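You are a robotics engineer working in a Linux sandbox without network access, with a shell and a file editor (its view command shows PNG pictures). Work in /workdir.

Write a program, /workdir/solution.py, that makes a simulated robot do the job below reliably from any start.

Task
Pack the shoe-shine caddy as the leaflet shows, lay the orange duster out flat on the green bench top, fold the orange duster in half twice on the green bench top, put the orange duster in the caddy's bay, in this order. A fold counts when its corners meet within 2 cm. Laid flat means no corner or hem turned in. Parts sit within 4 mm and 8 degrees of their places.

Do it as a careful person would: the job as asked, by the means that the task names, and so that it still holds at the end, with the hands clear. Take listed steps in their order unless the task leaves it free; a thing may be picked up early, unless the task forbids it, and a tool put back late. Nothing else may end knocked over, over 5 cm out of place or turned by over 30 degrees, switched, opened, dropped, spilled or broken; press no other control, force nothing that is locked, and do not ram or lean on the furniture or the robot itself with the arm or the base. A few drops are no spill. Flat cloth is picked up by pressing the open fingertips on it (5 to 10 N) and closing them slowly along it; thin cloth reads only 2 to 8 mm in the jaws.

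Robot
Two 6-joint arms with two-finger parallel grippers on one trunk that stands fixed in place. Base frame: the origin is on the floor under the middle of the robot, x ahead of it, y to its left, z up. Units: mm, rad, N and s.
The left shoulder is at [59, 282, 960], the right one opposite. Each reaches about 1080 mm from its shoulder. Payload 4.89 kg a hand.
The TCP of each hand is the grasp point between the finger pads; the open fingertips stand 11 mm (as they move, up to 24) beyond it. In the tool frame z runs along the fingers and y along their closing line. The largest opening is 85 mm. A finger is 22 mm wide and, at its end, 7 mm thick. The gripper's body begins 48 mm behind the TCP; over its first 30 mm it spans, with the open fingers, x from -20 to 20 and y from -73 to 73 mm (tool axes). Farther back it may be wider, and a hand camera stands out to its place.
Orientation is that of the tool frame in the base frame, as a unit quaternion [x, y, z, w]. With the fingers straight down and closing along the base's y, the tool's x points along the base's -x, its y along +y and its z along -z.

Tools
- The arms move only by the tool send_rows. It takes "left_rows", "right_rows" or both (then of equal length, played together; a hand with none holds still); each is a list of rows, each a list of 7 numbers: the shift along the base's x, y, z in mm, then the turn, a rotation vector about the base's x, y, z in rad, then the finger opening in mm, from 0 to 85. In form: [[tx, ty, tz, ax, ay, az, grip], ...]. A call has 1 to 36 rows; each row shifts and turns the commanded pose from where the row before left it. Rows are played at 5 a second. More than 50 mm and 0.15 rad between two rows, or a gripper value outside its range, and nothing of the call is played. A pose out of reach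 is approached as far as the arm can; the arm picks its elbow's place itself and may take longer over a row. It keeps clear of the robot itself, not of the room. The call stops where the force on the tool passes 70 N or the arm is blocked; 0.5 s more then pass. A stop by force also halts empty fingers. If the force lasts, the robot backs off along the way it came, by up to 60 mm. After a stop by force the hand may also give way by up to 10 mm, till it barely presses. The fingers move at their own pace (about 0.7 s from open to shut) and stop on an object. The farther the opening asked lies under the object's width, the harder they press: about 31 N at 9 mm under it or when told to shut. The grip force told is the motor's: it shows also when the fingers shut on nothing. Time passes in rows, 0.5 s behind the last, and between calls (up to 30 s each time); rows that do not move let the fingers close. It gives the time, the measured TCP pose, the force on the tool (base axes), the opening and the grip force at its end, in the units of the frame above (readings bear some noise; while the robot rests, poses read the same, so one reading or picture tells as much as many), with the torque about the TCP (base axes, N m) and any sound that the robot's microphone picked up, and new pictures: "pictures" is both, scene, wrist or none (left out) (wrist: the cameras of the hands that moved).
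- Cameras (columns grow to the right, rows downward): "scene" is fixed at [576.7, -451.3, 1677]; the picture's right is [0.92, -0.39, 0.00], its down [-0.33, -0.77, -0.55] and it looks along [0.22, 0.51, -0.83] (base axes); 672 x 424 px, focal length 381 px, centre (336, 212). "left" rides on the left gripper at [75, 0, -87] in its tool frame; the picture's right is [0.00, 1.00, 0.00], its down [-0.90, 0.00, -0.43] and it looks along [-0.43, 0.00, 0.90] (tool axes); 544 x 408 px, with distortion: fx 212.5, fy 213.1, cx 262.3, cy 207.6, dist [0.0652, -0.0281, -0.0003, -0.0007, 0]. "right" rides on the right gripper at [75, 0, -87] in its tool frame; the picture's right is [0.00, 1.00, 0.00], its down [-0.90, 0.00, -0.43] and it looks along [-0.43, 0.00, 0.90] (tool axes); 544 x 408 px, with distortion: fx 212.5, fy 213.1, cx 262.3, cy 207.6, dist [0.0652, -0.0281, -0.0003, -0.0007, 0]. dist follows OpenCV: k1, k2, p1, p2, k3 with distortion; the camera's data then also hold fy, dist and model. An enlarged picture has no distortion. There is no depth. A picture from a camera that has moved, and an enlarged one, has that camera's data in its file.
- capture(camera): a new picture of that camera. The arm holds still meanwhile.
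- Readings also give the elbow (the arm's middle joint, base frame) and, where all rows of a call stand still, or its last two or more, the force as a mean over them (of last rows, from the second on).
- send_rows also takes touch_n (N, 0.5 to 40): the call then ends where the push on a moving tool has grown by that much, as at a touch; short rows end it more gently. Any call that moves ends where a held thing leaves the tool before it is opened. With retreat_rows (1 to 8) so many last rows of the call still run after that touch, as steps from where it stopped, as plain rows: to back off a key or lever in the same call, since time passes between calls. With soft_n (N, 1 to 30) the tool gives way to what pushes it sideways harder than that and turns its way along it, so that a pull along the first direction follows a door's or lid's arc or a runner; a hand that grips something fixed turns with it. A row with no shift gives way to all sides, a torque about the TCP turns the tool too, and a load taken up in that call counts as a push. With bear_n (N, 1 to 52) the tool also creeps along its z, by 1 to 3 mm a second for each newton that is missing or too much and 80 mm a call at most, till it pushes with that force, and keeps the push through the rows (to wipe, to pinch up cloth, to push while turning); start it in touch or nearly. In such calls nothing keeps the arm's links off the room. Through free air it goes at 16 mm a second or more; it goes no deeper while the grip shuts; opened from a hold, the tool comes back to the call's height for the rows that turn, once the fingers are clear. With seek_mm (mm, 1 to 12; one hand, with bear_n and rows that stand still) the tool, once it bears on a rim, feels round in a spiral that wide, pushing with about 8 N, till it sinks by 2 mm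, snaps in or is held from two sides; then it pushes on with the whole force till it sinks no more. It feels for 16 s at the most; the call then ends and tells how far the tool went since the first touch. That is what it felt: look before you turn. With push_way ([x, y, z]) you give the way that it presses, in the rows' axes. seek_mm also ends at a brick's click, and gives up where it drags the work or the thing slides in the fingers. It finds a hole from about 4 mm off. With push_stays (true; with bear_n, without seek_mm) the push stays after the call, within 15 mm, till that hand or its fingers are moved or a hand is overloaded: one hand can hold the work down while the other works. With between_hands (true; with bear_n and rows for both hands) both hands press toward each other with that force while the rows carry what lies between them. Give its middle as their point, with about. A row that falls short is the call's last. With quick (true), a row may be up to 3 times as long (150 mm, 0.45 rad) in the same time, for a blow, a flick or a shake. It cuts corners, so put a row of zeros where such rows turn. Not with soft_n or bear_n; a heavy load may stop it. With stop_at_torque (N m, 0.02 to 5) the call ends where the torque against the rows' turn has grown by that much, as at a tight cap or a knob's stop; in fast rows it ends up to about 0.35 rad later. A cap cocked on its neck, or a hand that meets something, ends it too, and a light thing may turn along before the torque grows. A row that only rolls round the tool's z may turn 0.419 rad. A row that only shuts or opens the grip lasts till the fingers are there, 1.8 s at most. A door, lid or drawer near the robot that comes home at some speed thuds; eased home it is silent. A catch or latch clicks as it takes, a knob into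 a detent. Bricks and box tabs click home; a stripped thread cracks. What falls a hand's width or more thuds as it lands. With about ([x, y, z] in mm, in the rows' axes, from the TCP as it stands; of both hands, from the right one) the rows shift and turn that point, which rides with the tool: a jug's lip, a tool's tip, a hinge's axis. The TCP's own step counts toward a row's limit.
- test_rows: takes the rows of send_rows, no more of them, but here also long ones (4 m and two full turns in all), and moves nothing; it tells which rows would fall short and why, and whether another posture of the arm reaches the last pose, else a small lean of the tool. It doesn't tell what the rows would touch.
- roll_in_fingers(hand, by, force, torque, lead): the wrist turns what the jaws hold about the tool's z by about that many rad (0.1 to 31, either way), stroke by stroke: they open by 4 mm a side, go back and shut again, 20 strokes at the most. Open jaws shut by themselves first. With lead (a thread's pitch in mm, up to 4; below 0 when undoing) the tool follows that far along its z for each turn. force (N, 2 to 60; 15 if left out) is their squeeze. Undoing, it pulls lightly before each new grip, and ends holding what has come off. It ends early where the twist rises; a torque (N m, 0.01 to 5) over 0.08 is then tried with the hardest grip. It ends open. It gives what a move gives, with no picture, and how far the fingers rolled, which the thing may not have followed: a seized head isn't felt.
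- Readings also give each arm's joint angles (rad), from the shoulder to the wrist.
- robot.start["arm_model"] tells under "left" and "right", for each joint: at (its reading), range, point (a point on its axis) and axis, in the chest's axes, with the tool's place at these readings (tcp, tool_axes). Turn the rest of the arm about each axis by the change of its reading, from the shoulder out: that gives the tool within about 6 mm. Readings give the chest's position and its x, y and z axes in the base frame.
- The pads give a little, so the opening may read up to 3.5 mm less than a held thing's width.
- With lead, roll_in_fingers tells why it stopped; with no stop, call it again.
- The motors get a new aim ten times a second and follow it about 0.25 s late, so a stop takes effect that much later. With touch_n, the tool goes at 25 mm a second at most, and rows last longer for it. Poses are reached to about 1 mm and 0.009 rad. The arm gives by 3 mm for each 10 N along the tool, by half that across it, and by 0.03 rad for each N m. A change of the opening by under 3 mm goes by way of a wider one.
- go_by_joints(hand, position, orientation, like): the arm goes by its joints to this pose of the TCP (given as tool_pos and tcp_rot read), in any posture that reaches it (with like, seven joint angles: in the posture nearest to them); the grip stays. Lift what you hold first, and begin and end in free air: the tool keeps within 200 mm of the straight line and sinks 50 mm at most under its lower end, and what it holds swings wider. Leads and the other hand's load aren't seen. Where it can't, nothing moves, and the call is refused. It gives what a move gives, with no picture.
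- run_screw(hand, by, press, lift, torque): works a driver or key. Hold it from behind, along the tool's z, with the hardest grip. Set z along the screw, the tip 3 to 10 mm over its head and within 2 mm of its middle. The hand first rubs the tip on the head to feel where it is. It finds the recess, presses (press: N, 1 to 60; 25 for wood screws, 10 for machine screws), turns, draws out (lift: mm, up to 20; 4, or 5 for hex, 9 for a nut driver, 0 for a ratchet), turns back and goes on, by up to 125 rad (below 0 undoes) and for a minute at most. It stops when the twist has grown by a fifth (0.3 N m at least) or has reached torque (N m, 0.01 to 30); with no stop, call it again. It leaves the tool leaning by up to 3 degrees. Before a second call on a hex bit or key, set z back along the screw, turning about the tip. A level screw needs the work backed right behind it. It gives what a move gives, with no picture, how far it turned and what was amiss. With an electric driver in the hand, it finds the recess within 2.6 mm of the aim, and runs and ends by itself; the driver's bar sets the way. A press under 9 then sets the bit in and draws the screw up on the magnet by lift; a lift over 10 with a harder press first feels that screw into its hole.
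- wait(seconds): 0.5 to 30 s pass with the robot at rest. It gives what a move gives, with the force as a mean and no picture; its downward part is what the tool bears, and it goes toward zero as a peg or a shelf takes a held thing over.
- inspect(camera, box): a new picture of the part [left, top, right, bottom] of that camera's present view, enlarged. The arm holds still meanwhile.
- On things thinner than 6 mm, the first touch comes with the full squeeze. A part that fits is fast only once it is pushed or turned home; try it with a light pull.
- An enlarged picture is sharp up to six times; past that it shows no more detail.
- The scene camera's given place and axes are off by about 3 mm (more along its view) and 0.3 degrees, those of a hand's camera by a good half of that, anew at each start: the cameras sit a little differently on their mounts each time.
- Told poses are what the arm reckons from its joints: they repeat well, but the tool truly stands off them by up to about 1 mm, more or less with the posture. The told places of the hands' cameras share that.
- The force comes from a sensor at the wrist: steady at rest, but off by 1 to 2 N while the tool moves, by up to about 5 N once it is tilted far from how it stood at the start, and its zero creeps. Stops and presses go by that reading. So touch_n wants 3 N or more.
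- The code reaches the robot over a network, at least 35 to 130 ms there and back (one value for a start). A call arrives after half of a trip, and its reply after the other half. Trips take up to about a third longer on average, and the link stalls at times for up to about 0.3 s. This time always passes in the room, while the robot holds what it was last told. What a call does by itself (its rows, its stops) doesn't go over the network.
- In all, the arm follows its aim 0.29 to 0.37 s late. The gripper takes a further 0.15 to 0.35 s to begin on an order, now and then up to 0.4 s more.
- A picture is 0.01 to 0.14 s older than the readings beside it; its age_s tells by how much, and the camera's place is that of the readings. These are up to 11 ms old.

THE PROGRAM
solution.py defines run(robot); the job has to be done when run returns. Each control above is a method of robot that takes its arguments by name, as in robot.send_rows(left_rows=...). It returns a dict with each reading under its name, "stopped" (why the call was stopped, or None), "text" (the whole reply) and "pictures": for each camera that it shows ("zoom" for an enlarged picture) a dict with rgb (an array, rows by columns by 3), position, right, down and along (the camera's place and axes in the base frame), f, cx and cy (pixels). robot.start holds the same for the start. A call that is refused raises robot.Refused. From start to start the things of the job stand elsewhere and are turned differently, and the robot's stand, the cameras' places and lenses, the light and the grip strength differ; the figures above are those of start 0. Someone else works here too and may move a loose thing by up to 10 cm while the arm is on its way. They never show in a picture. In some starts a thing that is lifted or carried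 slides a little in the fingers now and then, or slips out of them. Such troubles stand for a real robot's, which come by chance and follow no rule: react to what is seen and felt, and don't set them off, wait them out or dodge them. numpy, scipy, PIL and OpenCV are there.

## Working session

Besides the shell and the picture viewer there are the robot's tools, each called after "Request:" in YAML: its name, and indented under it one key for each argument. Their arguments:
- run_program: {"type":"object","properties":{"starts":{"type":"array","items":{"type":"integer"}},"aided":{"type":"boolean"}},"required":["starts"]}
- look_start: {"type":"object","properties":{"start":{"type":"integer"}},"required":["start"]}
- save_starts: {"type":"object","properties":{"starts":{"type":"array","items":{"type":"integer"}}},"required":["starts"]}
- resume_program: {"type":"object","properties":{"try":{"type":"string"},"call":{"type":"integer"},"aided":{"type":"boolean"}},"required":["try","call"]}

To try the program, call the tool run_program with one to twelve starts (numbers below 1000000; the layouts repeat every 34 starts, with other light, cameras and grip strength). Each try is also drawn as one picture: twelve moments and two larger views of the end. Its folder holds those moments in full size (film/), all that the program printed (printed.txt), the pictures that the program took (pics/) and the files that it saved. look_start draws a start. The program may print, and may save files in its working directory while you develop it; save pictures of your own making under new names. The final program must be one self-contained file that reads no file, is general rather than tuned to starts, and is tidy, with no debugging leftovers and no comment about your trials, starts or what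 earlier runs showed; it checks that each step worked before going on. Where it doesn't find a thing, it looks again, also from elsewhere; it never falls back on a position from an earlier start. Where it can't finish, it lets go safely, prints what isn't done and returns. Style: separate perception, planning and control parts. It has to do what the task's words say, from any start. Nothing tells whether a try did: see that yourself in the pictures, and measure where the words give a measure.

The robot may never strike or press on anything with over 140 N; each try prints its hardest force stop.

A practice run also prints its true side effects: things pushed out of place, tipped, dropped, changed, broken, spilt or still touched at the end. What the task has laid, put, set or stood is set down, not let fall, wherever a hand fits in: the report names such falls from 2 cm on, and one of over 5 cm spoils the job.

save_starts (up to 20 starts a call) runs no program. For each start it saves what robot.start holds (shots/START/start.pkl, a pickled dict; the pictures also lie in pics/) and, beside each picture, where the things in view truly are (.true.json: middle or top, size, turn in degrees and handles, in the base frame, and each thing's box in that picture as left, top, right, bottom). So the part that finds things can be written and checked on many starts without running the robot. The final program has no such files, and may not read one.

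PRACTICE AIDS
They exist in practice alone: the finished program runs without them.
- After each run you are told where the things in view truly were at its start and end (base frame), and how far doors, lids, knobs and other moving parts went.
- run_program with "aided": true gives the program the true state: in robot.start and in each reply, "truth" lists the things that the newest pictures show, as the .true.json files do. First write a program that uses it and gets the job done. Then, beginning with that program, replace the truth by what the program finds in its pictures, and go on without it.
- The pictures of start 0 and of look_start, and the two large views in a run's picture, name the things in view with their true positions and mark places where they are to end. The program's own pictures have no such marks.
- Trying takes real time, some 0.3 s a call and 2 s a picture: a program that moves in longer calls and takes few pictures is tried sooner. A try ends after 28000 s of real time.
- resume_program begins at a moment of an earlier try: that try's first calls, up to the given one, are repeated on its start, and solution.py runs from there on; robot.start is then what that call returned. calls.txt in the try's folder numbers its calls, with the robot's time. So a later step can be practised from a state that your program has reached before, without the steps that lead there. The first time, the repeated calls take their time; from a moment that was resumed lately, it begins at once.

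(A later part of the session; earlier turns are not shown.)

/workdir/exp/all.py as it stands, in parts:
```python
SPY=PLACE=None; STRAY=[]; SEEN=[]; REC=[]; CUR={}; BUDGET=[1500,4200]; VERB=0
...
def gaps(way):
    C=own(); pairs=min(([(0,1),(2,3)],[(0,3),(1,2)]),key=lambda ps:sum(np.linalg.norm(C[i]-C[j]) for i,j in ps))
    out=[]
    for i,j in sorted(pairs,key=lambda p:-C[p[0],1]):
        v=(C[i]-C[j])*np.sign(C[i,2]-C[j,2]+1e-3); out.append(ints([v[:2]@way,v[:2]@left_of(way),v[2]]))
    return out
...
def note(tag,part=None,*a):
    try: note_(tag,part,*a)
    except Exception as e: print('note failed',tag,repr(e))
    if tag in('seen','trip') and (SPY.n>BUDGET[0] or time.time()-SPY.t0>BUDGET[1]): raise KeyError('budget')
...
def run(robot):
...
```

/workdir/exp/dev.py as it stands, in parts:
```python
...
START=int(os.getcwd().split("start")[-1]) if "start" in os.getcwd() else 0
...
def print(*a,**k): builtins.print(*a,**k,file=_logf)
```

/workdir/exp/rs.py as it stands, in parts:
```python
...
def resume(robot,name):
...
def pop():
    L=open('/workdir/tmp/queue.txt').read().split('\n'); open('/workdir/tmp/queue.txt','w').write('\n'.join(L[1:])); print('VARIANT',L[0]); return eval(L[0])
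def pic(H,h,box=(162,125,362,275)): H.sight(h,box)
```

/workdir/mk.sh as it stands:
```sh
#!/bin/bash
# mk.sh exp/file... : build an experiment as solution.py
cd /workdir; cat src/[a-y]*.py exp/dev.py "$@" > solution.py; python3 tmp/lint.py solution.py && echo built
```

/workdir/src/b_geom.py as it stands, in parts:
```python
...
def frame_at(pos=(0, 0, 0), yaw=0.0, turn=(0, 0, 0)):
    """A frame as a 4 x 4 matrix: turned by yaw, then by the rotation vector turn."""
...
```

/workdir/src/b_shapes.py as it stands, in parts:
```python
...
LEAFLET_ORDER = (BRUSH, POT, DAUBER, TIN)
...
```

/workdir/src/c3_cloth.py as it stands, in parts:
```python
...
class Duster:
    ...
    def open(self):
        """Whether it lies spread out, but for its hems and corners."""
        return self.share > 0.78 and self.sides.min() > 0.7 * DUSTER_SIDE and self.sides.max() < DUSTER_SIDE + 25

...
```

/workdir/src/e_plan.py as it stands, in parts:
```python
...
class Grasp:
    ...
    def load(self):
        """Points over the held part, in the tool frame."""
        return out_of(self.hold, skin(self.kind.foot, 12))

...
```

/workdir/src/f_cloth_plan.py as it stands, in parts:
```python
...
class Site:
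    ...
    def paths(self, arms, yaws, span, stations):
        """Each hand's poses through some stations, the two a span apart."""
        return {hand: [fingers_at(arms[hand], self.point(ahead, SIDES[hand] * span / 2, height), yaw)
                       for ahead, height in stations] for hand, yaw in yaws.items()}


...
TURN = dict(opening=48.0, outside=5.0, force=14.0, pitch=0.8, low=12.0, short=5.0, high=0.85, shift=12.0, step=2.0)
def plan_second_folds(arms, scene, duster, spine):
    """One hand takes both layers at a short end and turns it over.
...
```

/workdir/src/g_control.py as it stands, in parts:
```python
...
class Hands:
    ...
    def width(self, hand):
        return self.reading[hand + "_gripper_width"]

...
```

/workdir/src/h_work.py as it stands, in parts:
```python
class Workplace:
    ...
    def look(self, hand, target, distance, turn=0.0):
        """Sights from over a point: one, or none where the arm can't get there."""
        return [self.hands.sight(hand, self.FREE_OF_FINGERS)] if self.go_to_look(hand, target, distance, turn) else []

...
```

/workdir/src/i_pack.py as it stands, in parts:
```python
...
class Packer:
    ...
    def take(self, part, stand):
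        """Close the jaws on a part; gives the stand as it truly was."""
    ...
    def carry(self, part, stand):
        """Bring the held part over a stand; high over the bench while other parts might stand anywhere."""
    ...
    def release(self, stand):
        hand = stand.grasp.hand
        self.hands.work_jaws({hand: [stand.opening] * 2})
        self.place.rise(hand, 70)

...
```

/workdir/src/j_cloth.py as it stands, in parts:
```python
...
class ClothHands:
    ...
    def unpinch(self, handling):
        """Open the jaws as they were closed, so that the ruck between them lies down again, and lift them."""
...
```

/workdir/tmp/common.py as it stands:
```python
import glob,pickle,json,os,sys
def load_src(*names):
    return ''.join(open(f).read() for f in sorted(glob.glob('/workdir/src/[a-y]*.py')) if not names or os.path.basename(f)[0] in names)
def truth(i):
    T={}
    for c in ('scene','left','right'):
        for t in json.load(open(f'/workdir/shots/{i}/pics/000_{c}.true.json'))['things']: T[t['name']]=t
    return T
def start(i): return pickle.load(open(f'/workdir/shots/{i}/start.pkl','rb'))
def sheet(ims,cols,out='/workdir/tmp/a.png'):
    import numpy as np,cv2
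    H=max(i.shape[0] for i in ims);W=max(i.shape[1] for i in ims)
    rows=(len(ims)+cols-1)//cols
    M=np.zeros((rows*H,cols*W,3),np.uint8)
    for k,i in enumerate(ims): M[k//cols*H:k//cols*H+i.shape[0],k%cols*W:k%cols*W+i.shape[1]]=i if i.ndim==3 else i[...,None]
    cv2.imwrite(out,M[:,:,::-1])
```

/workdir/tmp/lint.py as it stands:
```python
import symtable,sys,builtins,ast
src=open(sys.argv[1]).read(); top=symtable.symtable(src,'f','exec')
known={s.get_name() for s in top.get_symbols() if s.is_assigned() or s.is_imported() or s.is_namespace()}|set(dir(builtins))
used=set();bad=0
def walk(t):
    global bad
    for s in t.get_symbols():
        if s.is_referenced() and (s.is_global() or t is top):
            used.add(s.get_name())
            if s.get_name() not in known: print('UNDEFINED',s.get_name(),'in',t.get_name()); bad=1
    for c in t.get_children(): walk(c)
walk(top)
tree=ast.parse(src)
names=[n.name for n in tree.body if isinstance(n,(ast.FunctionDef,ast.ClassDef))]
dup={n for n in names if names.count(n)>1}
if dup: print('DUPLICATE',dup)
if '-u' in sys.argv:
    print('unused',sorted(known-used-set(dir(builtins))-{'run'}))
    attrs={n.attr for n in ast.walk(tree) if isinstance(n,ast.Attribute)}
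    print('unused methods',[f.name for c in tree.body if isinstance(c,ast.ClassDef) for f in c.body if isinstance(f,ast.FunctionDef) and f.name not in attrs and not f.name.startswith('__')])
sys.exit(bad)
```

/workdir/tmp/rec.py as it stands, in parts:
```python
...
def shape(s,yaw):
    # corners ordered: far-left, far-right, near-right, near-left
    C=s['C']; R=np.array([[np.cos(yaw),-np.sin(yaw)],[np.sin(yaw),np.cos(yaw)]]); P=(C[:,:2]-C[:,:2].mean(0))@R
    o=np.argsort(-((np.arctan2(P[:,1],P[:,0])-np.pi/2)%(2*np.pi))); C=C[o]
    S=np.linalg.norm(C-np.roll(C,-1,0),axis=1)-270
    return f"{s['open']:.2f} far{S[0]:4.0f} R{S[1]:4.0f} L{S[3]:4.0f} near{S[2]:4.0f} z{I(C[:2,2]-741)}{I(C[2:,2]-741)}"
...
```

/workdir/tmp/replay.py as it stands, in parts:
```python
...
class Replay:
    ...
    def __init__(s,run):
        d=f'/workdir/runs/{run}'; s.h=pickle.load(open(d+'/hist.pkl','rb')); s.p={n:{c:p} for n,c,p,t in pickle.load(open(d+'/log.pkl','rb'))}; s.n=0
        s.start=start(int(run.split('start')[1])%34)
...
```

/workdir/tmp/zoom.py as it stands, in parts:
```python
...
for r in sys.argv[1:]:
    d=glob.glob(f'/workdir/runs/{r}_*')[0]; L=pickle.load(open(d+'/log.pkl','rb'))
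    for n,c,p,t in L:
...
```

```bash
cd /workdir; grep -l "shift" runs/0[4-9]*/dev.txt 2>/dev/null | xargs grep -l "VARIANT\|TURN" | head -40 | tr '\n' ' '; echo; for r in $(ls runs | cut -c1-3 | sort -u | awk '$1>=50'); do n=$(ls -d runs/${r}_* | wc -l); d=$(ls -d runs/${r}_* | head -1); echo "$r n=$n ${d##*start} $(grep -h '^TURN\|^SECOND' $d/solution.py | head -1| cut -c12-130) :: $(grep -h VARIANT $d/dev.txt 2>/dev/null| head -1 | cut -c1-100)"; done; ls exp
```

```text
runs/042_start2/dev.txt runs/043_start2/dev.txt runs/044_start2/dev.txt runs/045_start2/dev.txt runs/052_start2/dev.txt runs/053_start2/dev.txt runs/054_start2/dev.txt runs/055_start2/dev.txt runs/056_start2/dev.txt runs/057_start2/dev.txt runs/061_start2/dev.txt 
050 n=1 2 (opening=57.0, outside=5.0, force=13.0, pitch=0.8, low=14.0, short=5.0, high=0.85, sweep=0.0, shift=12.0, step=1.4) :: VARIANT dict(side='A')
051 n=1 2 (opening=57.0, outside=5.0, force=13.0, pitch=0.8, low=14.0, short=5.0, high=0.85, sweep=0.0, shift=12.0, step=1.4) :: VARIANT dict(side='B')
052 n=1 2 (opening=57.0, outside=5.0, force=13.0, pitch=0.8, low=14.0, short=5.0, high=0.85, sweep=0.0, shift=12.0, step=1.4) :: VARIANT dict(side='D',shift=15)
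053 n=1 2 (opening=57.0, outside=5.0, force=13.0, pitch=0.8, low=14.0, short=5.0, high=0.85, sweep=0.0, shift=12.0, step=1.4) :: VARIANT dict(side='C',shift=15)
054 n=1 2 (opening=57.0, outside=5.0, force=13.0, pitch=0.8, low=14.0, short=5.0, high=0.85, sweep=0.0, shift=12.0, step=1.4) :: VARIANT dict(side='D',shift=15)
055 n=1 2 (opening=57.0, outside=5.0, force=13.0, pitch=0.8, low=14.0, short=5.0, high=0.85, sweep=0.0, shift=12.0, step=1.4) :: VARIANT dict(side='D',shift=0,opening=58)
056 n=1 2 (opening=57.0, outside=5.0, force=13.0, pitch=0.8, low=14.0, short=5.0, high=0.85, sweep=0.0, shift=12.0, step=1.4) :: VARIANT dict(side='D',shift=-22)
057 n=1 2 (opening=57.0, outside=5.0, force=13.0, pitch=0.8, low=14.0, short=5.0, high=0.85, sweep=0.0, shift=12.0, step=1.4) :: VARIANT dict(side='D',shift=35,opening=50)
058 n=1 2 (opening=57.0, outside=5.0, force=13.0, pitch=0.8, low=14.0, short=5.0, high=0.85, sweep=0.0, shift=12.0, step=1.4) :: VARIANT dict(side='O',opening=50,step=3,force=12)
059 n=1 2 (opening=57.0, outside=5.0, force=13.0, pitch=0.8, low=14.0, short=5.0, high=0.85, sweep=0.0, shift=12.0, step=1.4) :: VARIANT dict(side='O',opening=64)
060 n=1 2 (opening=57.0, outside=5.0, force=13.0, pitch=0.8, low=14.0, short=5.0, high=0.85, sweep=0.0, shift=12.0, step=1.4) :: VARIANT dict(side='K',opening=58)
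061 n=1 2 (opening=57.0, outside=5.0, force=13.0, pitch=0.8, low=14.0, short=5.0, high=0.85, sweep=0.0, shift=12.0, step=1.4) :: VARIANT dict(side='D',shift=35,opening=58)
062 n=12 0 (opening=57.0, outside=5.0, force=13.0, pitch=0.8, low=14.0, short=5.0, high=0.85, sweep=0.0, shift=12.0, step=1.4) :: 
063 n=1 6 (opening=57.0, outside=5.0, force=12.0, pitch=0.8, low=14.0, short=5.0, high=0.85, shift=12.0, step=1.3) :: 
064 n=12 1 (opening=57.0, outside=5.0, force=12.0, pitch=0.8, low=14.0, short=5.0, high=0.85, shift=12.0, step=1.3) :: 
065 n=12 1 (opening=57.0, outside=5.0, force=12.0, pitch=0.8, low=12.0, short=5.0, high=0.85, shift=12.0, step=1.3) :: 
066 n=12 1 (opening=57.0, outside=5.0, force=14.0, pitch=0.8, low=12.0, short=5.0, high=0.85, shift=12.0, step=2.0) :: 
067 n=12 1 (opening=57.0, outside=5.0, force=14.0, pitch=0.8, low=12.0, short=5.0, high=0.85, shift=12.0, step=2.0) :: 
068 n=1 7 (opening=57.0, outside=5.0, force=14.0, pitch=0.8, low=12.0, short=5.0, high=0.85, shift=12.0, step=2.0) :: VARIANT dict(corner=(1,1))
069 n=1 10 (opening=57.0, outside=5.0, force=14.0, pitch=0.8, low=12.0, short=5.0, high=0.85, shift=12.0, step=2.0) :: VARIANT dict(corner=(1,1))
070 n=1 7 (opening=57.0, outside=5.0, force=14.0, pitch=0.8, low=12.0, short=5.0, high=0.85, shift=12.0, step=2.0) :: VARIANT dict(corner=(1,-1),end=35.,slant=.9)
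071 n=1 10 (opening=57.0, outside=5.0, force=14.0, pitch=0.8, low=12.0, short=5.0, high=0.85, shift=12.0, step=2.0) :: VARIANT dict(corner=(1,-1),end=35.,slant=.9)
072 n=1 7 (opening=57.0, outside=5.0, force=14.0, pitch=0.8, low=12.0, short=5.0, high=0.85, shift=12.0, step=2.0) :: VARIANT dict(corner=(1,-1),end=25.,slant=.9,opening=38.)
073 n=1 10 (opening=57.0, outside=5.0, force=14.0, pitch=0.8, low=12.0, short=5.0, high=0.85, shift=12.0, step=2.0) :: VARIANT dict(corner=(1,-1),end=25.,slant=.9,opening=38.)
074 n=1 7 (opening=57.0, outside=5.0, force=14.0, pitch=0.8, low=12.0, short=5.0, high=0.85, shift=12.0, step=2.0) :: VARIANT dict(pitch=.7)
075 n=1 10 (opening=57.0, outside=5.0, force=14.0, pitch=0.8, low=12.0, short=5.0, high=0.85, shift=12.0, step=2.0) :: VARIANT dict(pitch=.7)
076 n=1 7 (opening=57.0, outside=5.0, force=14.0, pitch=0.8, low=12.0, short=5.0, high=0.85, shift=12.0, step=2.0) :: VARIANT dict(pitch=.3)
077 n=1 10 (opening=57.0, outside=5.0, force=14.0, pitch=0.8, low=12.0, short=5.0, high=0.85, shift=12.0, step=2.0) :: VARIANT dict(pitch=.3)
078 n=1 7 (opening=48.0, outside=5.0, force=14.0, pitch=0.8, low=12.0, short=5.0, high=0.85, shift=12.0, step=2.0) :: VARIANT dict(closed=1,end=20.,slant=1.0)
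079 n=1 10 (opening=48.0, outside=5.0, force=14.0, pitch=0.8, low=12.0, short=5.0, high=0.85, shift=12.0, step=2.0) :: VARIANT dict(closed=1,end=20.,slant=1.0)
080 n=1 7 (opening=48.0, outside=5.0, force=14.0, pitch=0.8, low=12.0, short=5.0, high=0.85, shift=12.0, step=2.0) :: VARIANT dict(inplace=1)
081 n=1 10 (opening=48.0, outside=5.0, force=14.0, pitch=0.8, low=12.0, short=5.0, high=0.85, shift=12.0, step=2.0) :: VARIANT dict(inplace=1)
082 n=1 7 (opening=48.0, outside=5.0, force=14.0, pitch=0.8, low=12.0, short=5.0, high=0.85, shift=12.0, step=2.0) :: VARIANT dict(pitch=.8)
083 n=1 10 (opening=48.0, outside=5.0, force=14.0, pitch=0.8, low=12.0, short=5.0, high=0.85, shift=12.0, step=2.0) :: VARIANT dict(pitch=.8)
084 n=1 10 (opening=48.0, outside=5.0, force=14.0, pitch=0.8, low=12.0, short=5.0, high=0.85, shift=12.0, step=2.0) :: VARIANT dict()
085 n=1 7 (opening=48.0, outside=5.0, force=14.0, pitch=0.8, low=12.0, short=5.0, high=0.85, shift=12.0, step=2.0) :: VARIANT dict(pitch=.8,opening=62.)
086 n=1 10 (opening=48.0, outside=5.0, force=14.0, pitch=0.8, low=12.0, short=5.0, high=0.85, shift=12.0, step=2.0) :: VARIANT dict(pitch=.8,opening=62.)
087 n=1 7 (opening=48.0, outside=5.0, force=14.0, pitch=0.8, low=12.0, short=5.0, high=0.85, shift=12.0, step=2.0) :: VARIANT dict(pitch=.8,opening=54.,force=22.,step=2.2)
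088 n=1 10 (opening=48.0, outside=5.0, force=14.0, pitch=0.8, low=12.0, short=5.0, high=0.85, shift=12.0, step=2.0) :: VARIANT dict(pitch=.8,opening=54.,force=22.,step=2.2)
089 n=12 1 (opening=48.0, outside=5.0, force=14.0, pitch=0.8, low=12.0, short=5.0, high=0.85, shift=12.0, step=2.0) :: 
090 n=12 68 (opening=48.0, outside=5.0, force=14.0, pitch=0.8, low=12.0, short=5.0, high=0.85, shift=12.0, step=2.0) :: 
094 n=1 85 (opening=48.0, outside=5.0, force=14.0, pitch=0.8, low=12.0, short=5.0, high=0.85, shift=12.0, step=2.0) :: VARIANT dict()
095 n=1 85 (opening=48.0, outside=5.0, force=14.0, pitch=0.8, low=12.0, short=5.0, high=0.85, shift=12.0, step=2.0) :: VARIANT dict()
096 n=1 85 (opening=48.0, outside=5.0, force=14.0, pitch=0.8, low=12.0, short=5.0, high=0.85, shift=12.0, step=2.0) :: VARIANT dict(opening=56,outside=6,force=12,step=4.5)
097 n=1 85 (opening=48.0, outside=5.0, force=14.0, pitch=0.8, low=12.0, short=5.0, high=0.85, shift=12.0, step=2.0) :: VARIANT dict(opening=28,outside=12,force=8,step=4.5)
098 n=12 205 (opening=48.0, outside=5.0, force=14.0, pitch=0.8, low=12.0, short=5.0, high=0.85, shift=12.0, step=2.0) :: 
all.py
c0.py
c1.py
cl.py
core0.py
dev.py
drag.py
drop.py
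e1.py
e2.py
e3.py
e4.py
e5.py
e6.py
e7.py
e8.py
f1.py
pk.py
r1.py
rs.py
v.py
x1.py
x2.py
```

```bash
cd /workdir; for r in 065 066 067 089 090; do grep -H "^STOWED" runs/${r}_*/dev.txt | sed 's/runs.//; s/.dev.txt:STOWED//; s/, /,/g'; done | cut -c1-120; cd tmp; python3 sh.py 8 200 089 stow >/dev/null; cp a.png b.png; python3 sh.py 8 200 090 stow; python3 -c "
import cv2,numpy as np
a,b=cv2.imread('a.png'),cv2.imread('b.png'); w=max(a.shape[1],b.shape[1]); cv2.imwrite('a.png',np.vstack([np.pad(x,((0,0),(0,w-x.shape[1]),(0,0))) for x in (b,a)]))"
```

```text
067_start10 SPREAD 17 xy 13 [[-4,-7,0],[-12,-6,10],[-8,-4,11]] wall -14 turn 2
067_start14 SPREAD 194 xy 194 [[-11,-2,3],[122,138,12],[104,151,12]] wall -18 turn 0
067_start16 SPREAD 22 xy 21 [[-4,-3,0],[0,13,0],[-3,-8,7]] wall -16 turn 0
067_start16 SPREAD 30 xy 27 [[4,-5,0],[3,17,0],[8,-10,11]] wall -6 turn 3
067_start2 SPREAD 35 xy 35 [[-1,4,3],[12,-29,4],[8,-13,14]] wall -22 turn 0
067_start3 SPREAD 29 xy 20 [[-3,8,6],[14,13,17],[-2,9,27]] wall -2 turn -13
067_start4 SPREAD 28 xy 28 [[9,-4,8],[8,13,13],[-4,-7,14]] wall -28 turn -10
067_start7 SPREAD 30 xy 28 [[-14,12,0],[-13,11,3],[-9,-15,10]] wall -14 turn 8
067_start7 SPREAD 35 xy 35 [[-14,11,0],[-15,10,3],[-6,-22,4]] wall -10 turn 3
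090_start68 SPREAD 24 xy 15 [[4,-1,5],[-4,12,6],[-2,-1,24]] wall -13 turn -2 True
090_start70 SPREAD 21 xy 21 [[-11,-3,4],[-11,-9,5],[-7,-19,5]] wall -3 turn -3 True
090_start73 SPREAD 38 xy 38 [[15,10,3],[25,29,3],[8,24,18]] wall 0 turn -6 False
090_start73 SPREAD 32 xy 24 [[-2,-8,3],[6,-9,4],[-18,-11,24]] wall -6 turn -1 True
090_start75 SPREAD 21 xy 9 [[-5,-1,20],[3,4,20],[1,0,21]] wall -8 turn -2 True
090_start80 SPREAD 16 xy 15 [[-3,3,1],[2,15,5],[-6,5,11]] wall -4 turn 6 True
090_start85 SPREAD 19 xy 13 [[13,-2,12],[11,-1,13],[5,-9,16]] wall -13 turn -9 True
090_start86 SPREAD 39 xy 22 [[22,3,5],[15,-2,11],[9,-4,38]] wall -13 turn -3 False
090_start87 SPREAD 33 xy 26 [[-2,-20,4],[-18,-19,9],[-16,-21,19]] wall 0 turn -6 TrueTraceback (most recent call last):
  File "/workdir/tmp/sh.py", line 24, in <module>
    sheet(ims,cols)
    ~~~~~^^^^^^^^^^
  File "/workdir/tmp/common.py", line 12, in sheet
    H=max(i.shape[0] for i in ims);W=max(i.shape[1] for i in ims)
ValueError: max() iterable argument is empty
```

```bash
cd /workdir/tmp; python3 sh.py 5 300 090 stow
```

```text
(no output)
```

View /workdir/tmp/a.png

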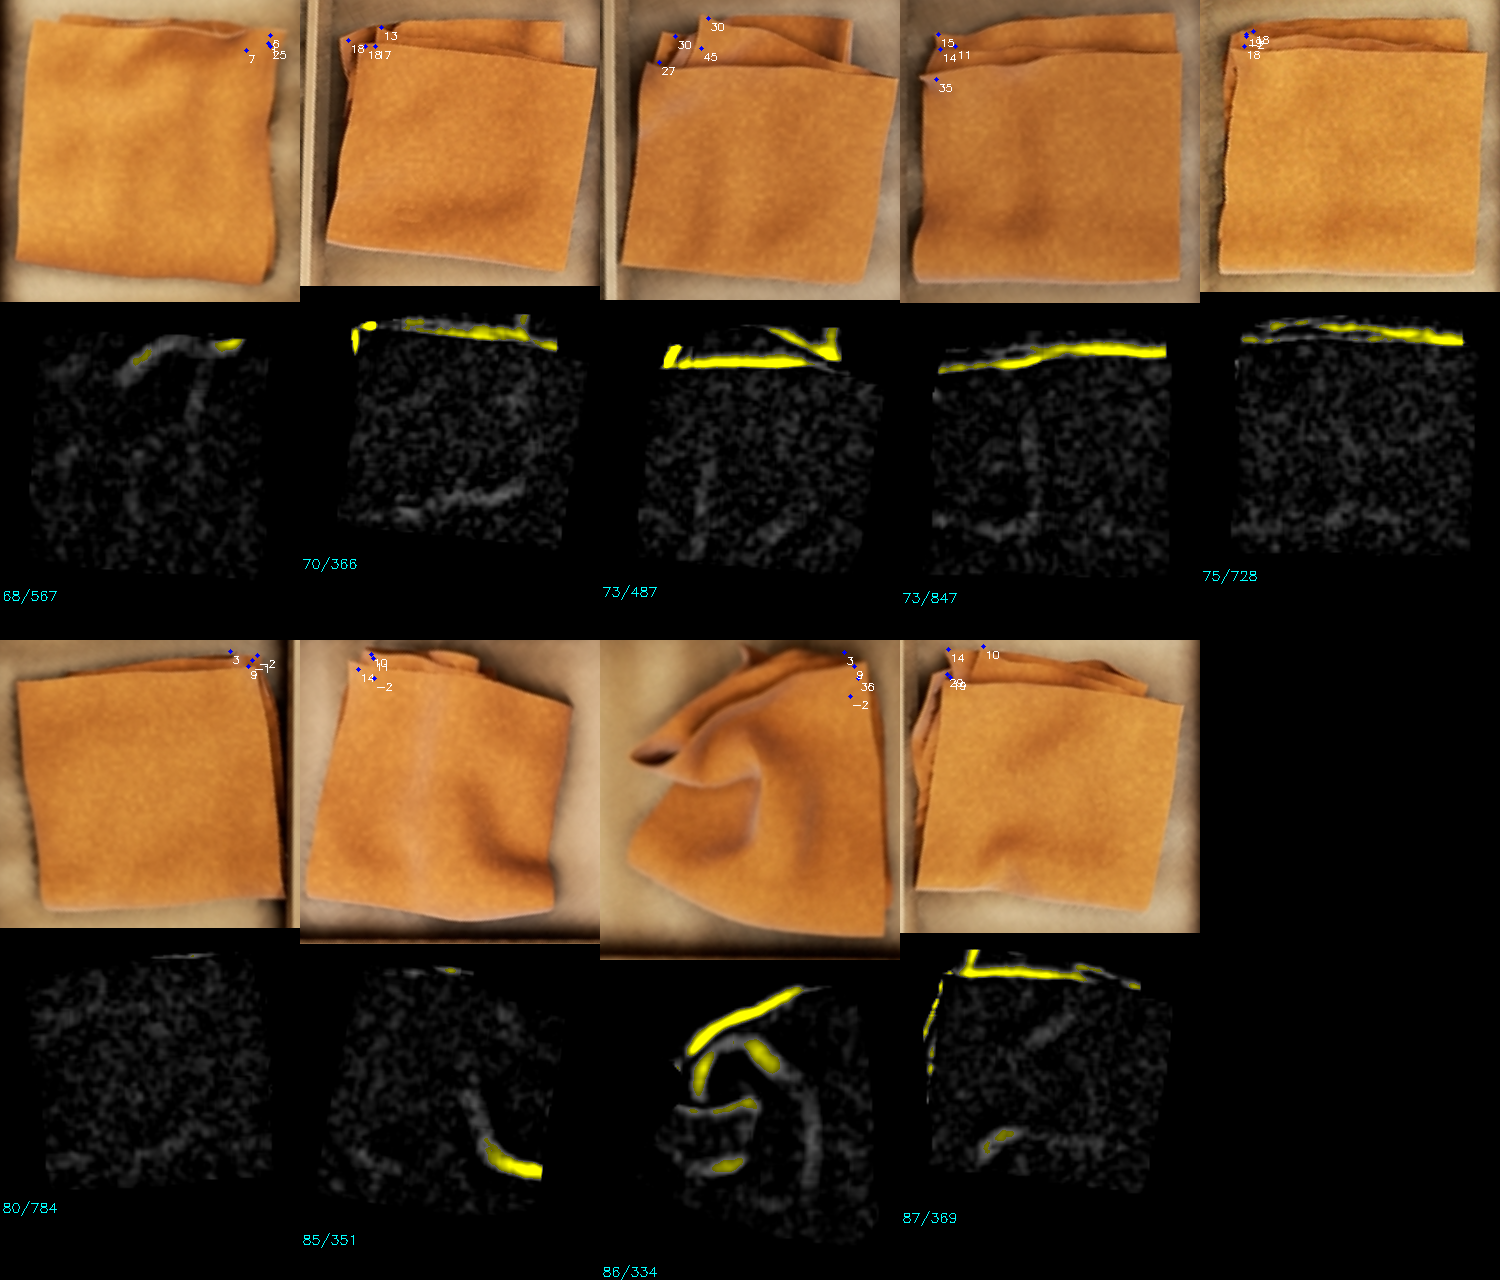

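```bash
cd /workdir; grep -h -i "fold2\|FOLD 2" runs/066_*/dev.txt runs/067_*/dev.txt | sed 's/, /,/g' | cut -c1-150 | head -70; echo; grep -B4 -h "^FOLD2" runs/089_*/dev.txt | grep "pinched\|FOLD2" | cut -c1-120 | head -20; sed -n 1,30p runs/044_start2/dev.txt | cut -c1-170
```

```text
FOLD2 [89,74,75] SPREAD 89 xy 89 [[1,-3,2],[-51,-3,6],[-87,10,8]]
FOLD2 [21,42,56] SPREAD 28 xy 28 [[-7,-2,1],[-25,2,10],[2,10,12]]
FOLD2 [20,24,27] SPREAD 25 xy 24 [[-12,0,4],[-24,0,5],[-3,9,15]]
FOLD2 [69,19,68] SPREAD 75 xy 72 [[0,7,1],[-4,10,3],[-71,8,20]]
FOLD2 [0,9,15] SPREAD 21 xy 16 [[1,2,1],[0,5,3],[-15,-1,15]]
FOLD2 [0,33,36] SPREAD 22 xy 15 [[3,-2,1],[9,11,2],[-4,11,17]]
FOLD2 [13,14,0] SPREAD 28 xy 20 [[0,20,1],[3,3,3],[-13,10,22]]
FOLD2 [10,24,19] SPREAD 19 xy 19 [[-5,-3,2],[-17,4,5],[2,5,9]]
FOLD2 [0,0,0] SPREAD 14 xy 13 [[-6,-1,2],[-11,2,3],[2,6,8]]
FOLD2 [40,27,21] SPREAD 35 xy 27 [[-15,9,0],[4,18,12],[-7,26,23]]
FOLD2 [0,0,0] SPREAD 24 xy 21 [[-16,-7,1],[-8,12,9],[-6,11,13]]
FOLD2 [10,26,14] SPREAD 17 xy 10 [[0,0,2],[-5,2,3],[-10,-1,13]]
FOLD2 [0,0,0] SPREAD 9 xy 6 [[1,0,2],[-4,0,3],[-3,4,7]]
FOLD2 [70,31,29] SPREAD 38 xy 38 [[-12,-14,3],[-9,-12,3],[-37,-4,4]]
FOLD2 [0,0,0] SPREAD 26 xy 26 [[-3,-15,0],[-3,-12,1],[-15,-21,4]]
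FOLD2 [67,59,15] SPREAD 98 xy 94 [[3,11,4],[-1,1,4],[-83,50,26]]
FOLD2 [0,0,0] SPREAD 13 xy 9 [[-1,7,2],[-1,-1,2],[-7,6,10]]
FOLD2 [0,41,13] SPREAD 20 xy 19 [[-12,11,4],[-6,8,6],[-18,11,7]]
FOLD2 [0,0,7] SPREAD 17 xy 15 [[-10,12,7],[-14,9,9],[-2,9,11]]
FOLD2 [0,0,13] SPREAD 17 xy 15 [[3,2,1],[4,6,2],[-10,0,11]]
FOLD2 [25,36,72] SPREAD 39 xy 30 [[0,0,0],[3,7,5],[-27,10,26]]

VARIANT dict(ends=slice(0,1),shift=20)
[2 232] seen share 0.53/0.53 top 757 [278 131 276 140 303 313]   -:0.8 0:0.6 -:0.5 2:0.3
[8 244] closed w6.8 g17 F12
[8 244] pinched l:- w6.8 g17 lean0.0
lifted 5.6
laid 5.6
[14 258] seen share 0.28/0.28 top 759 [137 134 143 138 195 196]   0:0.9 -:0.9 -:0.5 -:0.4
FOLD2 corner spread 21 [[9, -3, 1], [6, 9, 5], [0, 9, 16]] [0.5 0.9]
[22 275] seen share 0.28/0.28 top 757 [137 134 142 137 194 195]   0:0.9 -:0.8 -:0.5 -:0.4
SMOOTH corner spread 20 [[8, -4, 1], [5, 6, 7], [0, 8, 15]]
[30 295] seen share 0.28/0.28 top 757 [137 135 141 138 194 196]   0:0.9 -:0.9 -:0.6 -:0.4
SMOOTH corner spread 14 [[8, -5, 2], [1, 6, 8], [5, 3, 9]]
real 128.00630736351013
```

```bash
cd /workdir; cat > exp/r2.py <<'E'
def again(robot,run='098'):
    name=f'{run}_start{START}'; F=resume(robot,name); SPY.extra=[]
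    H=pickle.load(open(f'/workdir/runs/{name}/hist.pkl','rb'))
    c=[t for *_,r in H for t in r.get('truth',[]) if t['name']=='shoe-shine caddy'][0]
    F.scene.caddy=frame_at((*c['centre'][:2],740),np.radians(c['yaw']+90)); SPY.truth[c['name']]=c
    for p,hole in zip(F.scene.parts,[h for k in LEAFLET_ORDER for h in k.holes]): p.packed=True; p.hole=hole
    return F,name
def experiment(robot):
    F,name=again(robot); V=pop(); TURN.update({k:v for k,v in V.items() if k in TURN}); H=F.hands; C=F.cloth
    r=[x for x in pickle.load(open(f'/workdir/runs/{name}/rec.pkl','rb')) if x['kind']=='fold1'][0]; spine=CUR['spine']=-r['way']
    F.expected=np.array(SPY.truth['orange duster']['centre'][:2]); d=F.look(4); print(*gaps(r['way']))
    for k in range(V.get('tries',1)):
        if k: C.unpinch(fold); d=F.look(4); print(*gaps(r['way']))
        fold=next(plan_second_folds(F.arms,F.scene,d,spine)); h,=fold.paths; C.take(fold); pic(H,h)
        if 3.8<H.width(h)<9: break
    P=fold.paths[h]
    if V.get('pics'):
        C.carry({h:P[:4]},step=25); pic(H,h,(112,100,412,325)); P=P[4:]
    C.carry({h:P},step=25); pic(H,h,(112,100,412,325)); print('w',H.width(h))
    C.release([h]); F.expected=F.expected+67*fold.way; d=F.look(8); note('neaten',None,d,fold.way,135,F)
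E
./mk.sh exp/all.py exp/rs.py exp/r2.py; cat > tmp/queue.txt <<'E'
dict(tries=2,pics=1)
dict(tries=2,pics=1)
E
```

```text
DUPLICATE {'run'}
built
```

Request:
resume_program:
  try: "098_start211"
  call: 143
  aided: true

```text
start 211: the program ran to its end; ended at 361 s after 17 calls; force stops 0; side effects: none; picture: runs/099_start211/film.png
truly, at the start (base frame, mm): black wax tin middle [837.0, -463.0, 753.0], turned -159.0 degrees; brown wax tin middle [562.0, -347.0, 753.0], turned -112.0 degrees; cream wax tin middle [734.0, -257.0, 753.0], turned 116.0 degrees; black dauber middle [832.0, -368.0, 768.0], turned 126.0 degrees; brown dauber middle [545.0, -481.0, 768.0], turned -160.0 degrees; cream dauber middle [617.0, -239.0, 768.0], turned 125.0 degrees; blue cream pot middle [700.0, -455.0, 763.0], turned 93.0 degrees; red cream pot middle [539.0, -425.0, 763.0], turned 82.0 degrees; black buffing brush middle [821.0, -282.0, 758.0], turned -71.0 degrees; brown buffing brush middle [895.0, -339.0, 758.0], turned -90.0 degrees; orange duster middle [666.0, 180.0, 759.0], its own corners [[754.0, 208.0, 745.0], [728.0, 146.0, 742.0], [691.0, 134.0, 754.0], [583.0, 270.0, 750.0]], 30% lying open; green bench top top [830.0, 50.0, 740.0], turned -90.0 degrees; caddy's bay top [602.0, -60.0, 752.0], turned -90.0 degrees; shoe-shine caddy middle [695.0, -60.0, 758.0], turned -90.0 degrees
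truly, at the end (base frame, mm): black wax tin middle [837.0, -463.0, 753.0], turned -159.0 degrees; brown wax tin middle [562.0, -347.0, 753.0], turned -112.0 degrees; cream wax tin middle [734.0, -257.0, 753.0], turned 116.0 degrees; black dauber middle [832.0, -368.0, 768.0], turned 126.0 degrees; brown dauber middle [545.0, -481.0, 768.0], turned -160.0 degrees; cream dauber middle [617.0, -239.0, 768.0], turned 125.0 degrees; blue cream pot middle [700.0, -455.0, 763.0], turned 93.0 degrees; red cream pot middle [539.0, -425.0, 763.0], turned 82.0 degrees; black buffing brush middle [821.0, -282.0, 758.0], turned -71.0 degrees; brown buffing brush middle [895.0, -339.0, 758.0], turned -90.0 degrees; orange duster middle [625.0, 387.0, 747.0], its own corners [[597.0, 463.0, 747.0], [618.0, 370.0, 750.0], [574.0, 469.0, 746.0], [575.0, 459.0, 755.0]], 27% lying open; green bench top top [830.0, 50.0, 740.0], turned -90.0 degrees; caddy's bay top [602.0, -60.0, 752.0], turned -90.0 degrees
```

```bash
cd /workdir; cat runs/099*/dev.txt; ls runs/099*/pics
```

```text
VARIANT dict(tries=2,pics=1)
[2 335 r2] seen  0.51/0.51 [270, 130, 277, 132, 303, 304] box [281, 138] top 758.0 
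[-4, 10, 9] [5, 0, 2]
[8 348 r22] pinched  l:- w5.2 g21
w 2.8
[17 361 r55] seen  0.26/0.27 [131, 135, 134, 133, 188, 189] box [138, 140] top 775.0 
FOLD2 [78, 72, 23] SPREAD 108 xy 108 [[-1, 24, 1], [-88, 66, 4], [-10, 3, 9]] True
real 54.571840047836304
177_zoom.json
177_zoom.png
179_zoom.json
179_zoom.png
187_zoom.json
187_zoom.png
189_zoom.json
189_zoom.png
191_zoom.json
191_zoom.png
196_zoom.json
196_zoom.png
```

```bash
cd /workdir/tmp; cat > pv.py <<'E'
# pv.py cols w run.. : the zoom pictures of runs
from common import *
import cv2
ims=[]; w=int(sys.argv[2])
for r in sys.argv[3:]:
    d=glob.glob(f'/workdir/runs/{r}_*')[0]
    for n,c,p,t in pickle.load(open(d+'/log.pkl','rb')):
        im=cv2.resize(p['rgb'],(w,w*3//4),interpolation=cv2.INTER_AREA).copy(); cv2.putText(im,f'{r}/{n}',(2,14),0,.5,(255,255,255)); ims.append(im)
sheet(ims,int(sys.argv[1]))
E
python3 pv.py 3 480 099
```

```text
(no output)
```

View /workdir/tmp/a.png

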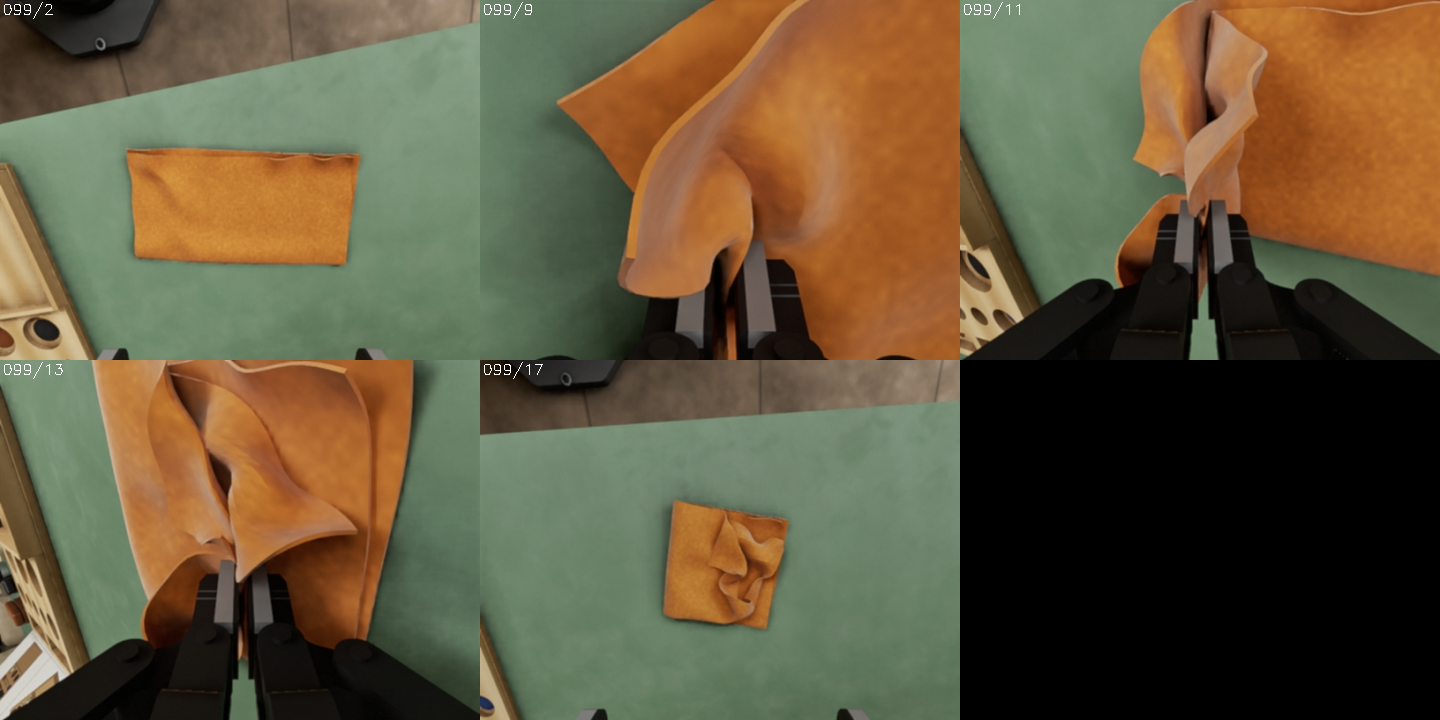

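```bash
cd /workdir; grep -h -A3 "pinched  [lr]:. w" runs/098_*/dev.txt runs/090_*/dev.txt | grep -A2 "laid" | grep -v "^--\|seen" | awk '/laid/{w=$NF} /FOLD2/{print w,$0}' | cut -c1-100; grep -h -A4 "laid" runs/098_*/dev.txt runs/090_*/dev.txt | awk '/laid/{w=$NF;f=1} /FOLD2/{if(f)print w,$0;f=0}' | sort -n | cut -c1-100; sed -i "s/C.carry({h:P\[:4\]},step=25); pic/C.carry({h:P[:2]},step=25); print('lifted',H.width(h)); pic/; s/P=P\[4:\]/P=P[2:]/" exp/r2.py; ./mk.sh exp/all.py exp/rs.py exp/r2.py; cat > tmp/queue.txt <<'E'
dict(pics=1,step=3.6)
dict(pics=1,outside=11,opening=54)
dict(pics=1,force=26)
E
```

```text
5.5 FOLD2 [0, 0, 0] SPREAD 9 xy 8 [[-2, 3, 1], [-1, 4, 2], [-8, 2, 3]] True
10.3 FOLD2 [60, 20, 80] SPREAD 141 xy 141 [[103, 60, 2], [140, 14, 5], [135, 7, 7]] False
4.8 FOLD2 [15, 0, 13] SPREAD 20 xy 19 [[-17, 4, 5], [-4, -2, 5], [-1, 13, 8]] True
4.2 FOLD2 [0, 36, 0] SPREAD 43 xy 28 [[0, 1, 6], [-1, 17, 6], [-20, 20, 33]] True
2.8 FOLD2 [89, 89, 0] SPREAD 120 xy 119 [[3, 9, 3], [-9, 1, 7], [-92, 79, 17]] True
3.4 FOLD2 [35, 28, 36] SPREAD 38 xy 34 [[-7, -18, 2], [-6, -17, 7], [-30, -13, 17]] True
2.8 FOLD2 [0, 25, 13] SPREAD 36 xy 35 [[5, 27, 7], [-29, 20, 8], [-4, -2, 12]] False
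4.0 FOLD2 [0, 0, 0] SPREAD 14 xy 9 [[-3, -1, 2], [-9, 3, 8], [-2, 4, 13]] True
3.5 FOLD2 [0, 13, 21] SPREAD 33 xy 28 [[10, 18, 2], [-1, -3, 6], [-6, 25, 21]] False
3.3 FOLD2 [18, 11, 41] SPREAD 39 xy 38 [[27, 27, 0], [7, 14, 1], [-2, 2, 3]] False
7.2 FOLD2 [11, 10, 10] SPREAD 26 xy 18 [[1, 4, 2], [-7, 6, 13], [-16, -2, 20]] True
3.6 FOLD2 [0, 23, 0] SPREAD 20 xy 16 [[7, 0, 3], [5, 6, 6], [-4, 11, 16]] True
4.3 FOLD2 [0, 23, 28] SPREAD 15 xy 15 [[2, 9, 4], [-11, 3, 5], [-1, 0, 8]] True
3.4 FOLD2 [20, 32, 15] SPREAD 44 xy 44 [[-30, 10, 4], [-5, 44, 5], [0, 11, 12]] True
4.9 FOLD2 [0, 29, 20] SPREAD 26 xy 26 [[8, -24, 3], [8, -24, 6], [2, -20, 15]] True
10.4 FOLD2 [0, 20, 0] SPREAD 133 xy 132 [[109, 44, 3], [130, 0, 8], [131, 7, 13]] False
6.4 FOLD2 [8, 10, 9] SPREAD 20 xy 12 [[-3, 1, 4], [-4, 2, 5], [-12, 1, 16]] True
10.8 FOLD2 [55, 59, 57] SPREAD 53 xy 53 [[8, 2, 1], [-45, 8, 2], [-17, 10, 11]] False
4.9 FOLD2 [0, 34, 19] SPREAD 20 xy 18 [[-2, 4, 1], [3, 7, 7], [-10, 16, 8]] True
4.8 FOLD2 [0, 15, 7] SPREAD 34 xy 33 [[-3, 26, 0], [-5, 1, 6], [-15, 29, 7]] False
4.8 FOLD2 [0, 18, 0] SPREAD 12 xy 12 [[-4, -11, 1], [-3, -4, 2], [-8, -3, 4]] True
4.8 FOLD2 [9, 24, 8] SPREAD 17 xy 11 [[7, 5, 4], [6, 9, 5], [0, 10, 13]] True
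3.6 FOLD2 [24, 47, 34] SPREAD 29 xy 29 [[-3, 1, 2], [-28, 8, 5], [-3, 8, 10]] False
2.8 FOLD2 [0, 25, 13] SPREAD 36 xy 35 [[5, 27, 7], [-29, 20, 8], [-4, -2, 12]] False
2.8 FOLD2 [89, 89, 0] SPREAD 120 xy 119 [[3, 9, 3], [-9, 1, 7], [-92, 79, 17]] True
3.3 FOLD2 [18, 11, 41] SPREAD 39 xy 38 [[27, 27, 0], [7, 14, 1], [-2, 2, 3]] False
3.4 FOLD2 [20, 32, 15] SPREAD 44 xy 44 [[-30, 10, 4], [-5, 44, 5], [0, 11, 12]] True
3.4 FOLD2 [35, 28, 36] SPREAD 38 xy 34 [[-7, -18, 2], [-6, -17, 7], [-30, -13, 17]] True
3.5 FOLD2 [0, 13, 21] SPREAD 33 xy 28 [[10, 18, 2], [-1, -3, 6], [-6, 25, 21]] False
3.6 FOLD2 [0, 23, 0] SPREAD 20 xy 16 [[7, 0, 3], [5, 6, 6], [-4, 11, 16]] True
3.6 FOLD2 [24, 47, 34] SPREAD 29 xy 29 [[-3, 1, 2], [-28, 8, 5], [-3, 8, 10]] False
4.0 FOLD2 [0, 0, 0] SPREAD 14 xy 9 [[-3, -1, 2], [-9, 3, 8], [-2, 4, 13]] True
4.2 FOLD2 [0, 36, 0] SPREAD 43 xy 28 [[0, 1, 6], [-1, 17, 6], [-20, 20, 33]] True
4.3 FOLD2 [0, 23, 28] SPREAD 15 xy 15 [[2, 9, 4], [-11, 3, 5], [-1, 0, 8]] True
4.8 FOLD2 [0, 15, 7] SPREAD 34 xy 33 [[-3, 26, 0], [-5, 1, 6], [-15, 29, 7]] False
4.8 FOLD2 [0, 18, 0] SPREAD 12 xy 12 [[-4, -11, 1], [-3, -4, 2], [-8, -3, 4]] True
4.8 FOLD2 [15, 0, 13] SPREAD 20 xy 19 [[-17, 4, 5], [-4, -2, 5], [-1, 13, 8]] True
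4.8 FOLD2 [9, 24, 8] SPREAD 17 xy 11 [[7, 5, 4], [6, 9, 5], [0, 10, 13]] True
4.9 FOLD2 [0, 29, 20] SPREAD 26 xy 26 [[8, -24, 3], [8, -24, 6], [2, -20, 15]] True
4.9 FOLD2 [0, 34, 19] SPREAD 20 xy 18 [[-2, 4, 1], [3, 7, 7], [-10, 16, 8]] True
5.5 FOLD2 [0, 0, 0] SPREAD 9 xy 8 [[-2, 3, 1], [-1, 4, 2], [-8, 2, 3]] True
6.4 FOLD2 [8, 10, 9] SPREAD 20 xy 12 [[-3, 1, 4], [-4, 2, 5], [-12, 1, 16]] True
7.2 FOLD2 [11, 10, 10] SPREAD 26 xy 18 [[1, 4, 2], [-7, 6, 13], [-16, -2, 20]] True
10.3 FOLD2 [60, 20, 80] SPREAD 141 xy 141 [[103, 60, 2], [140, 14, 5], [135, 7, 7]] False
10.4 FOLD2 [0, 20, 0] SPREAD 133 xy 132 [[109, 44, 3], [130, 0, 8], [131, 7, 13]] False
10.8 FOLD2 [55, 59, 57] SPREAD 53 xy 53 [[8, 2, 1], [-45, 8, 2], [-17, 10, 11]] False
DUPLICATE {'run'}
built
```

Request:
resume_program:
  try: "098_start211"
  call: 143
  aided: true

```text
start 211: the program ran to its end; ended at 361 s after 17 calls; force stops 0; side effects: none; picture: runs/100_start211/film.png
truly, at the start (base frame, mm): black wax tin middle [837.0, -463.0, 753.0], turned -159.0 degrees; brown wax tin middle [562.0, -347.0, 753.0], turned -112.0 degrees; cream wax tin middle [734.0, -257.0, 753.0], turned 116.0 degrees; black dauber middle [832.0, -368.0, 768.0], turned 126.0 degrees; brown dauber middle [545.0, -481.0, 768.0], turned -160.0 degrees; cream dauber middle [617.0, -239.0, 768.0], turned 125.0 degrees; blue cream pot middle [700.0, -455.0, 763.0], turned 93.0 degrees; red cream pot middle [539.0, -425.0, 763.0], turned 82.0 degrees; black buffing brush middle [821.0, -282.0, 758.0], turned -71.0 degrees; brown buffing brush middle [895.0, -339.0, 758.0], turned -90.0 degrees; orange duster middle [666.0, 180.0, 759.0], its own corners [[754.0, 208.0, 745.0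], [728.0, 146.0, 742.0], [691.0, 134.0, 754.0], [583.0, 270.0, 750.0]], 30% lying open; green bench top top [830.0, 50.0, 740.0], turned -90.0 degrees; caddy's bay top [602.0, -60.0, 752.0], turned -90.0 degrees; shoe-shine caddy middle [695.0, -60.0, 758.0], turned -90.0 degrees
truly, at the end (base frame, mm): black wax tin middle [837.0, -463.0, 753.0], turned -159.0 degrees; brown wax tin middle [562.0, -347.0, 753.0], turned -112.0 degrees; cream wax tin middle [734.0, -257.0, 753.0], turned 116.0 degrees; black dauber middle [832.0, -368.0, 768.0], turned 126.0 degrees; brown dauber middle [545.0, -481.0, 768.0], turned -160.0 degrees; cream dauber middle [617.0, -239.0, 768.0], turned 125.0 degrees; blue cream pot middle [700.0, -455.0, 763.0], turned 93.0 degrees; red cream pot middle [539.0, -425.0, 763.0], turned 82.0 degrees; black buffing brush middle [821.0, -282.0, 758.0], turned -71.0 degrees; brown buffing brush middle [895.0, -339.0, 758.0], turned -90.0 degrees; orange duster middle [623.0, 387.0, 746.0], its own corners [[588.0, 465.0, 747.0], [565.0, 440.0, 747.0], [572.0, 471.0, 745.0], [572.0, 461.0, 753.0]], 28% lying open; green bench top top [830.0, 50.0, 740.0], turned -90.0 degrees; caddy's bay top [602.0, -60.0, 752.0], turned -90.0 degrees
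```

Request:
resume_program:
  try: "098_start211"
  call: 143
  aided: true

```text
start 211: the program ran to its end; ended at 361 s after 17 calls; force stops 0; side effects: none; picture: runs/101_start211/film.png
truly, at the start (base frame, mm): black wax tin middle [837.0, -463.0, 753.0], turned -159.0 degrees; brown wax tin middle [562.0, -347.0, 753.0], turned -112.0 degrees; cream wax tin middle [734.0, -257.0, 753.0], turned 116.0 degrees; black dauber middle [832.0, -368.0, 768.0], turned 126.0 degrees; brown dauber middle [545.0, -481.0, 768.0], turned -160.0 degrees; cream dauber middle [617.0, -239.0, 768.0], turned 125.0 degrees; blue cream pot middle [700.0, -455.0, 763.0], turned 93.0 degrees; red cream pot middle [539.0, -425.0, 763.0], turned 82.0 degrees; black buffing brush middle [821.0, -282.0, 758.0], turned -71.0 degrees; brown buffing brush middle [895.0, -339.0, 758.0], turned -90.0 degrees; orange duster middle [666.0, 180.0, 759.0], its own corners [[754.0, 208.0, 745.0], [728.0, 146.0, 742.0], [691.0, 134.0, 754.0], [583.0, 270.0, 750.0]], 30% lying open; green bench top top [830.0, 50.0, 740.0], turned -90.0 degrees; caddy's bay top [602.0, -60.0, 752.0], turned -90.0 degrees; shoe-shine caddy middle [695.0, -60.0, 758.0], turned -90.0 degrees
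truly, at the end (base frame, mm): black wax tin middle [837.0, -463.0, 753.0], turned -159.0 degrees; brown wax tin middle [562.0, -347.0, 753.0], turned -112.0 degrees; cream wax tin middle [734.0, -257.0, 753.0], turned 116.0 degrees; black dauber middle [832.0, -368.0, 768.0], turned 126.0 degrees; brown dauber middle [545.0, -481.0, 768.0], turned -160.0 degrees; cream dauber middle [617.0, -239.0, 768.0], turned 125.0 degrees; blue cream pot middle [700.0, -455.0, 763.0], turned 93.0 degrees; red cream pot middle [539.0, -425.0, 763.0], turned 82.0 degrees; black buffing brush middle [821.0, -282.0, 758.0], turned -71.0 degrees; brown buffing brush middle [895.0, -339.0, 758.0], turned -90.0 degrees; orange duster middle [625.0, 389.0, 746.0], its own corners [[587.0, 470.0, 747.0], [624.0, 377.0, 757.0], [573.0, 470.0, 745.0], [572.0, 460.0, 752.0]], 27% lying open; green bench top top [830.0, 50.0, 740.0], turned -90.0 degrees; caddy's bay top [602.0, -60.0, 752.0], turned -90.0 degrees
```

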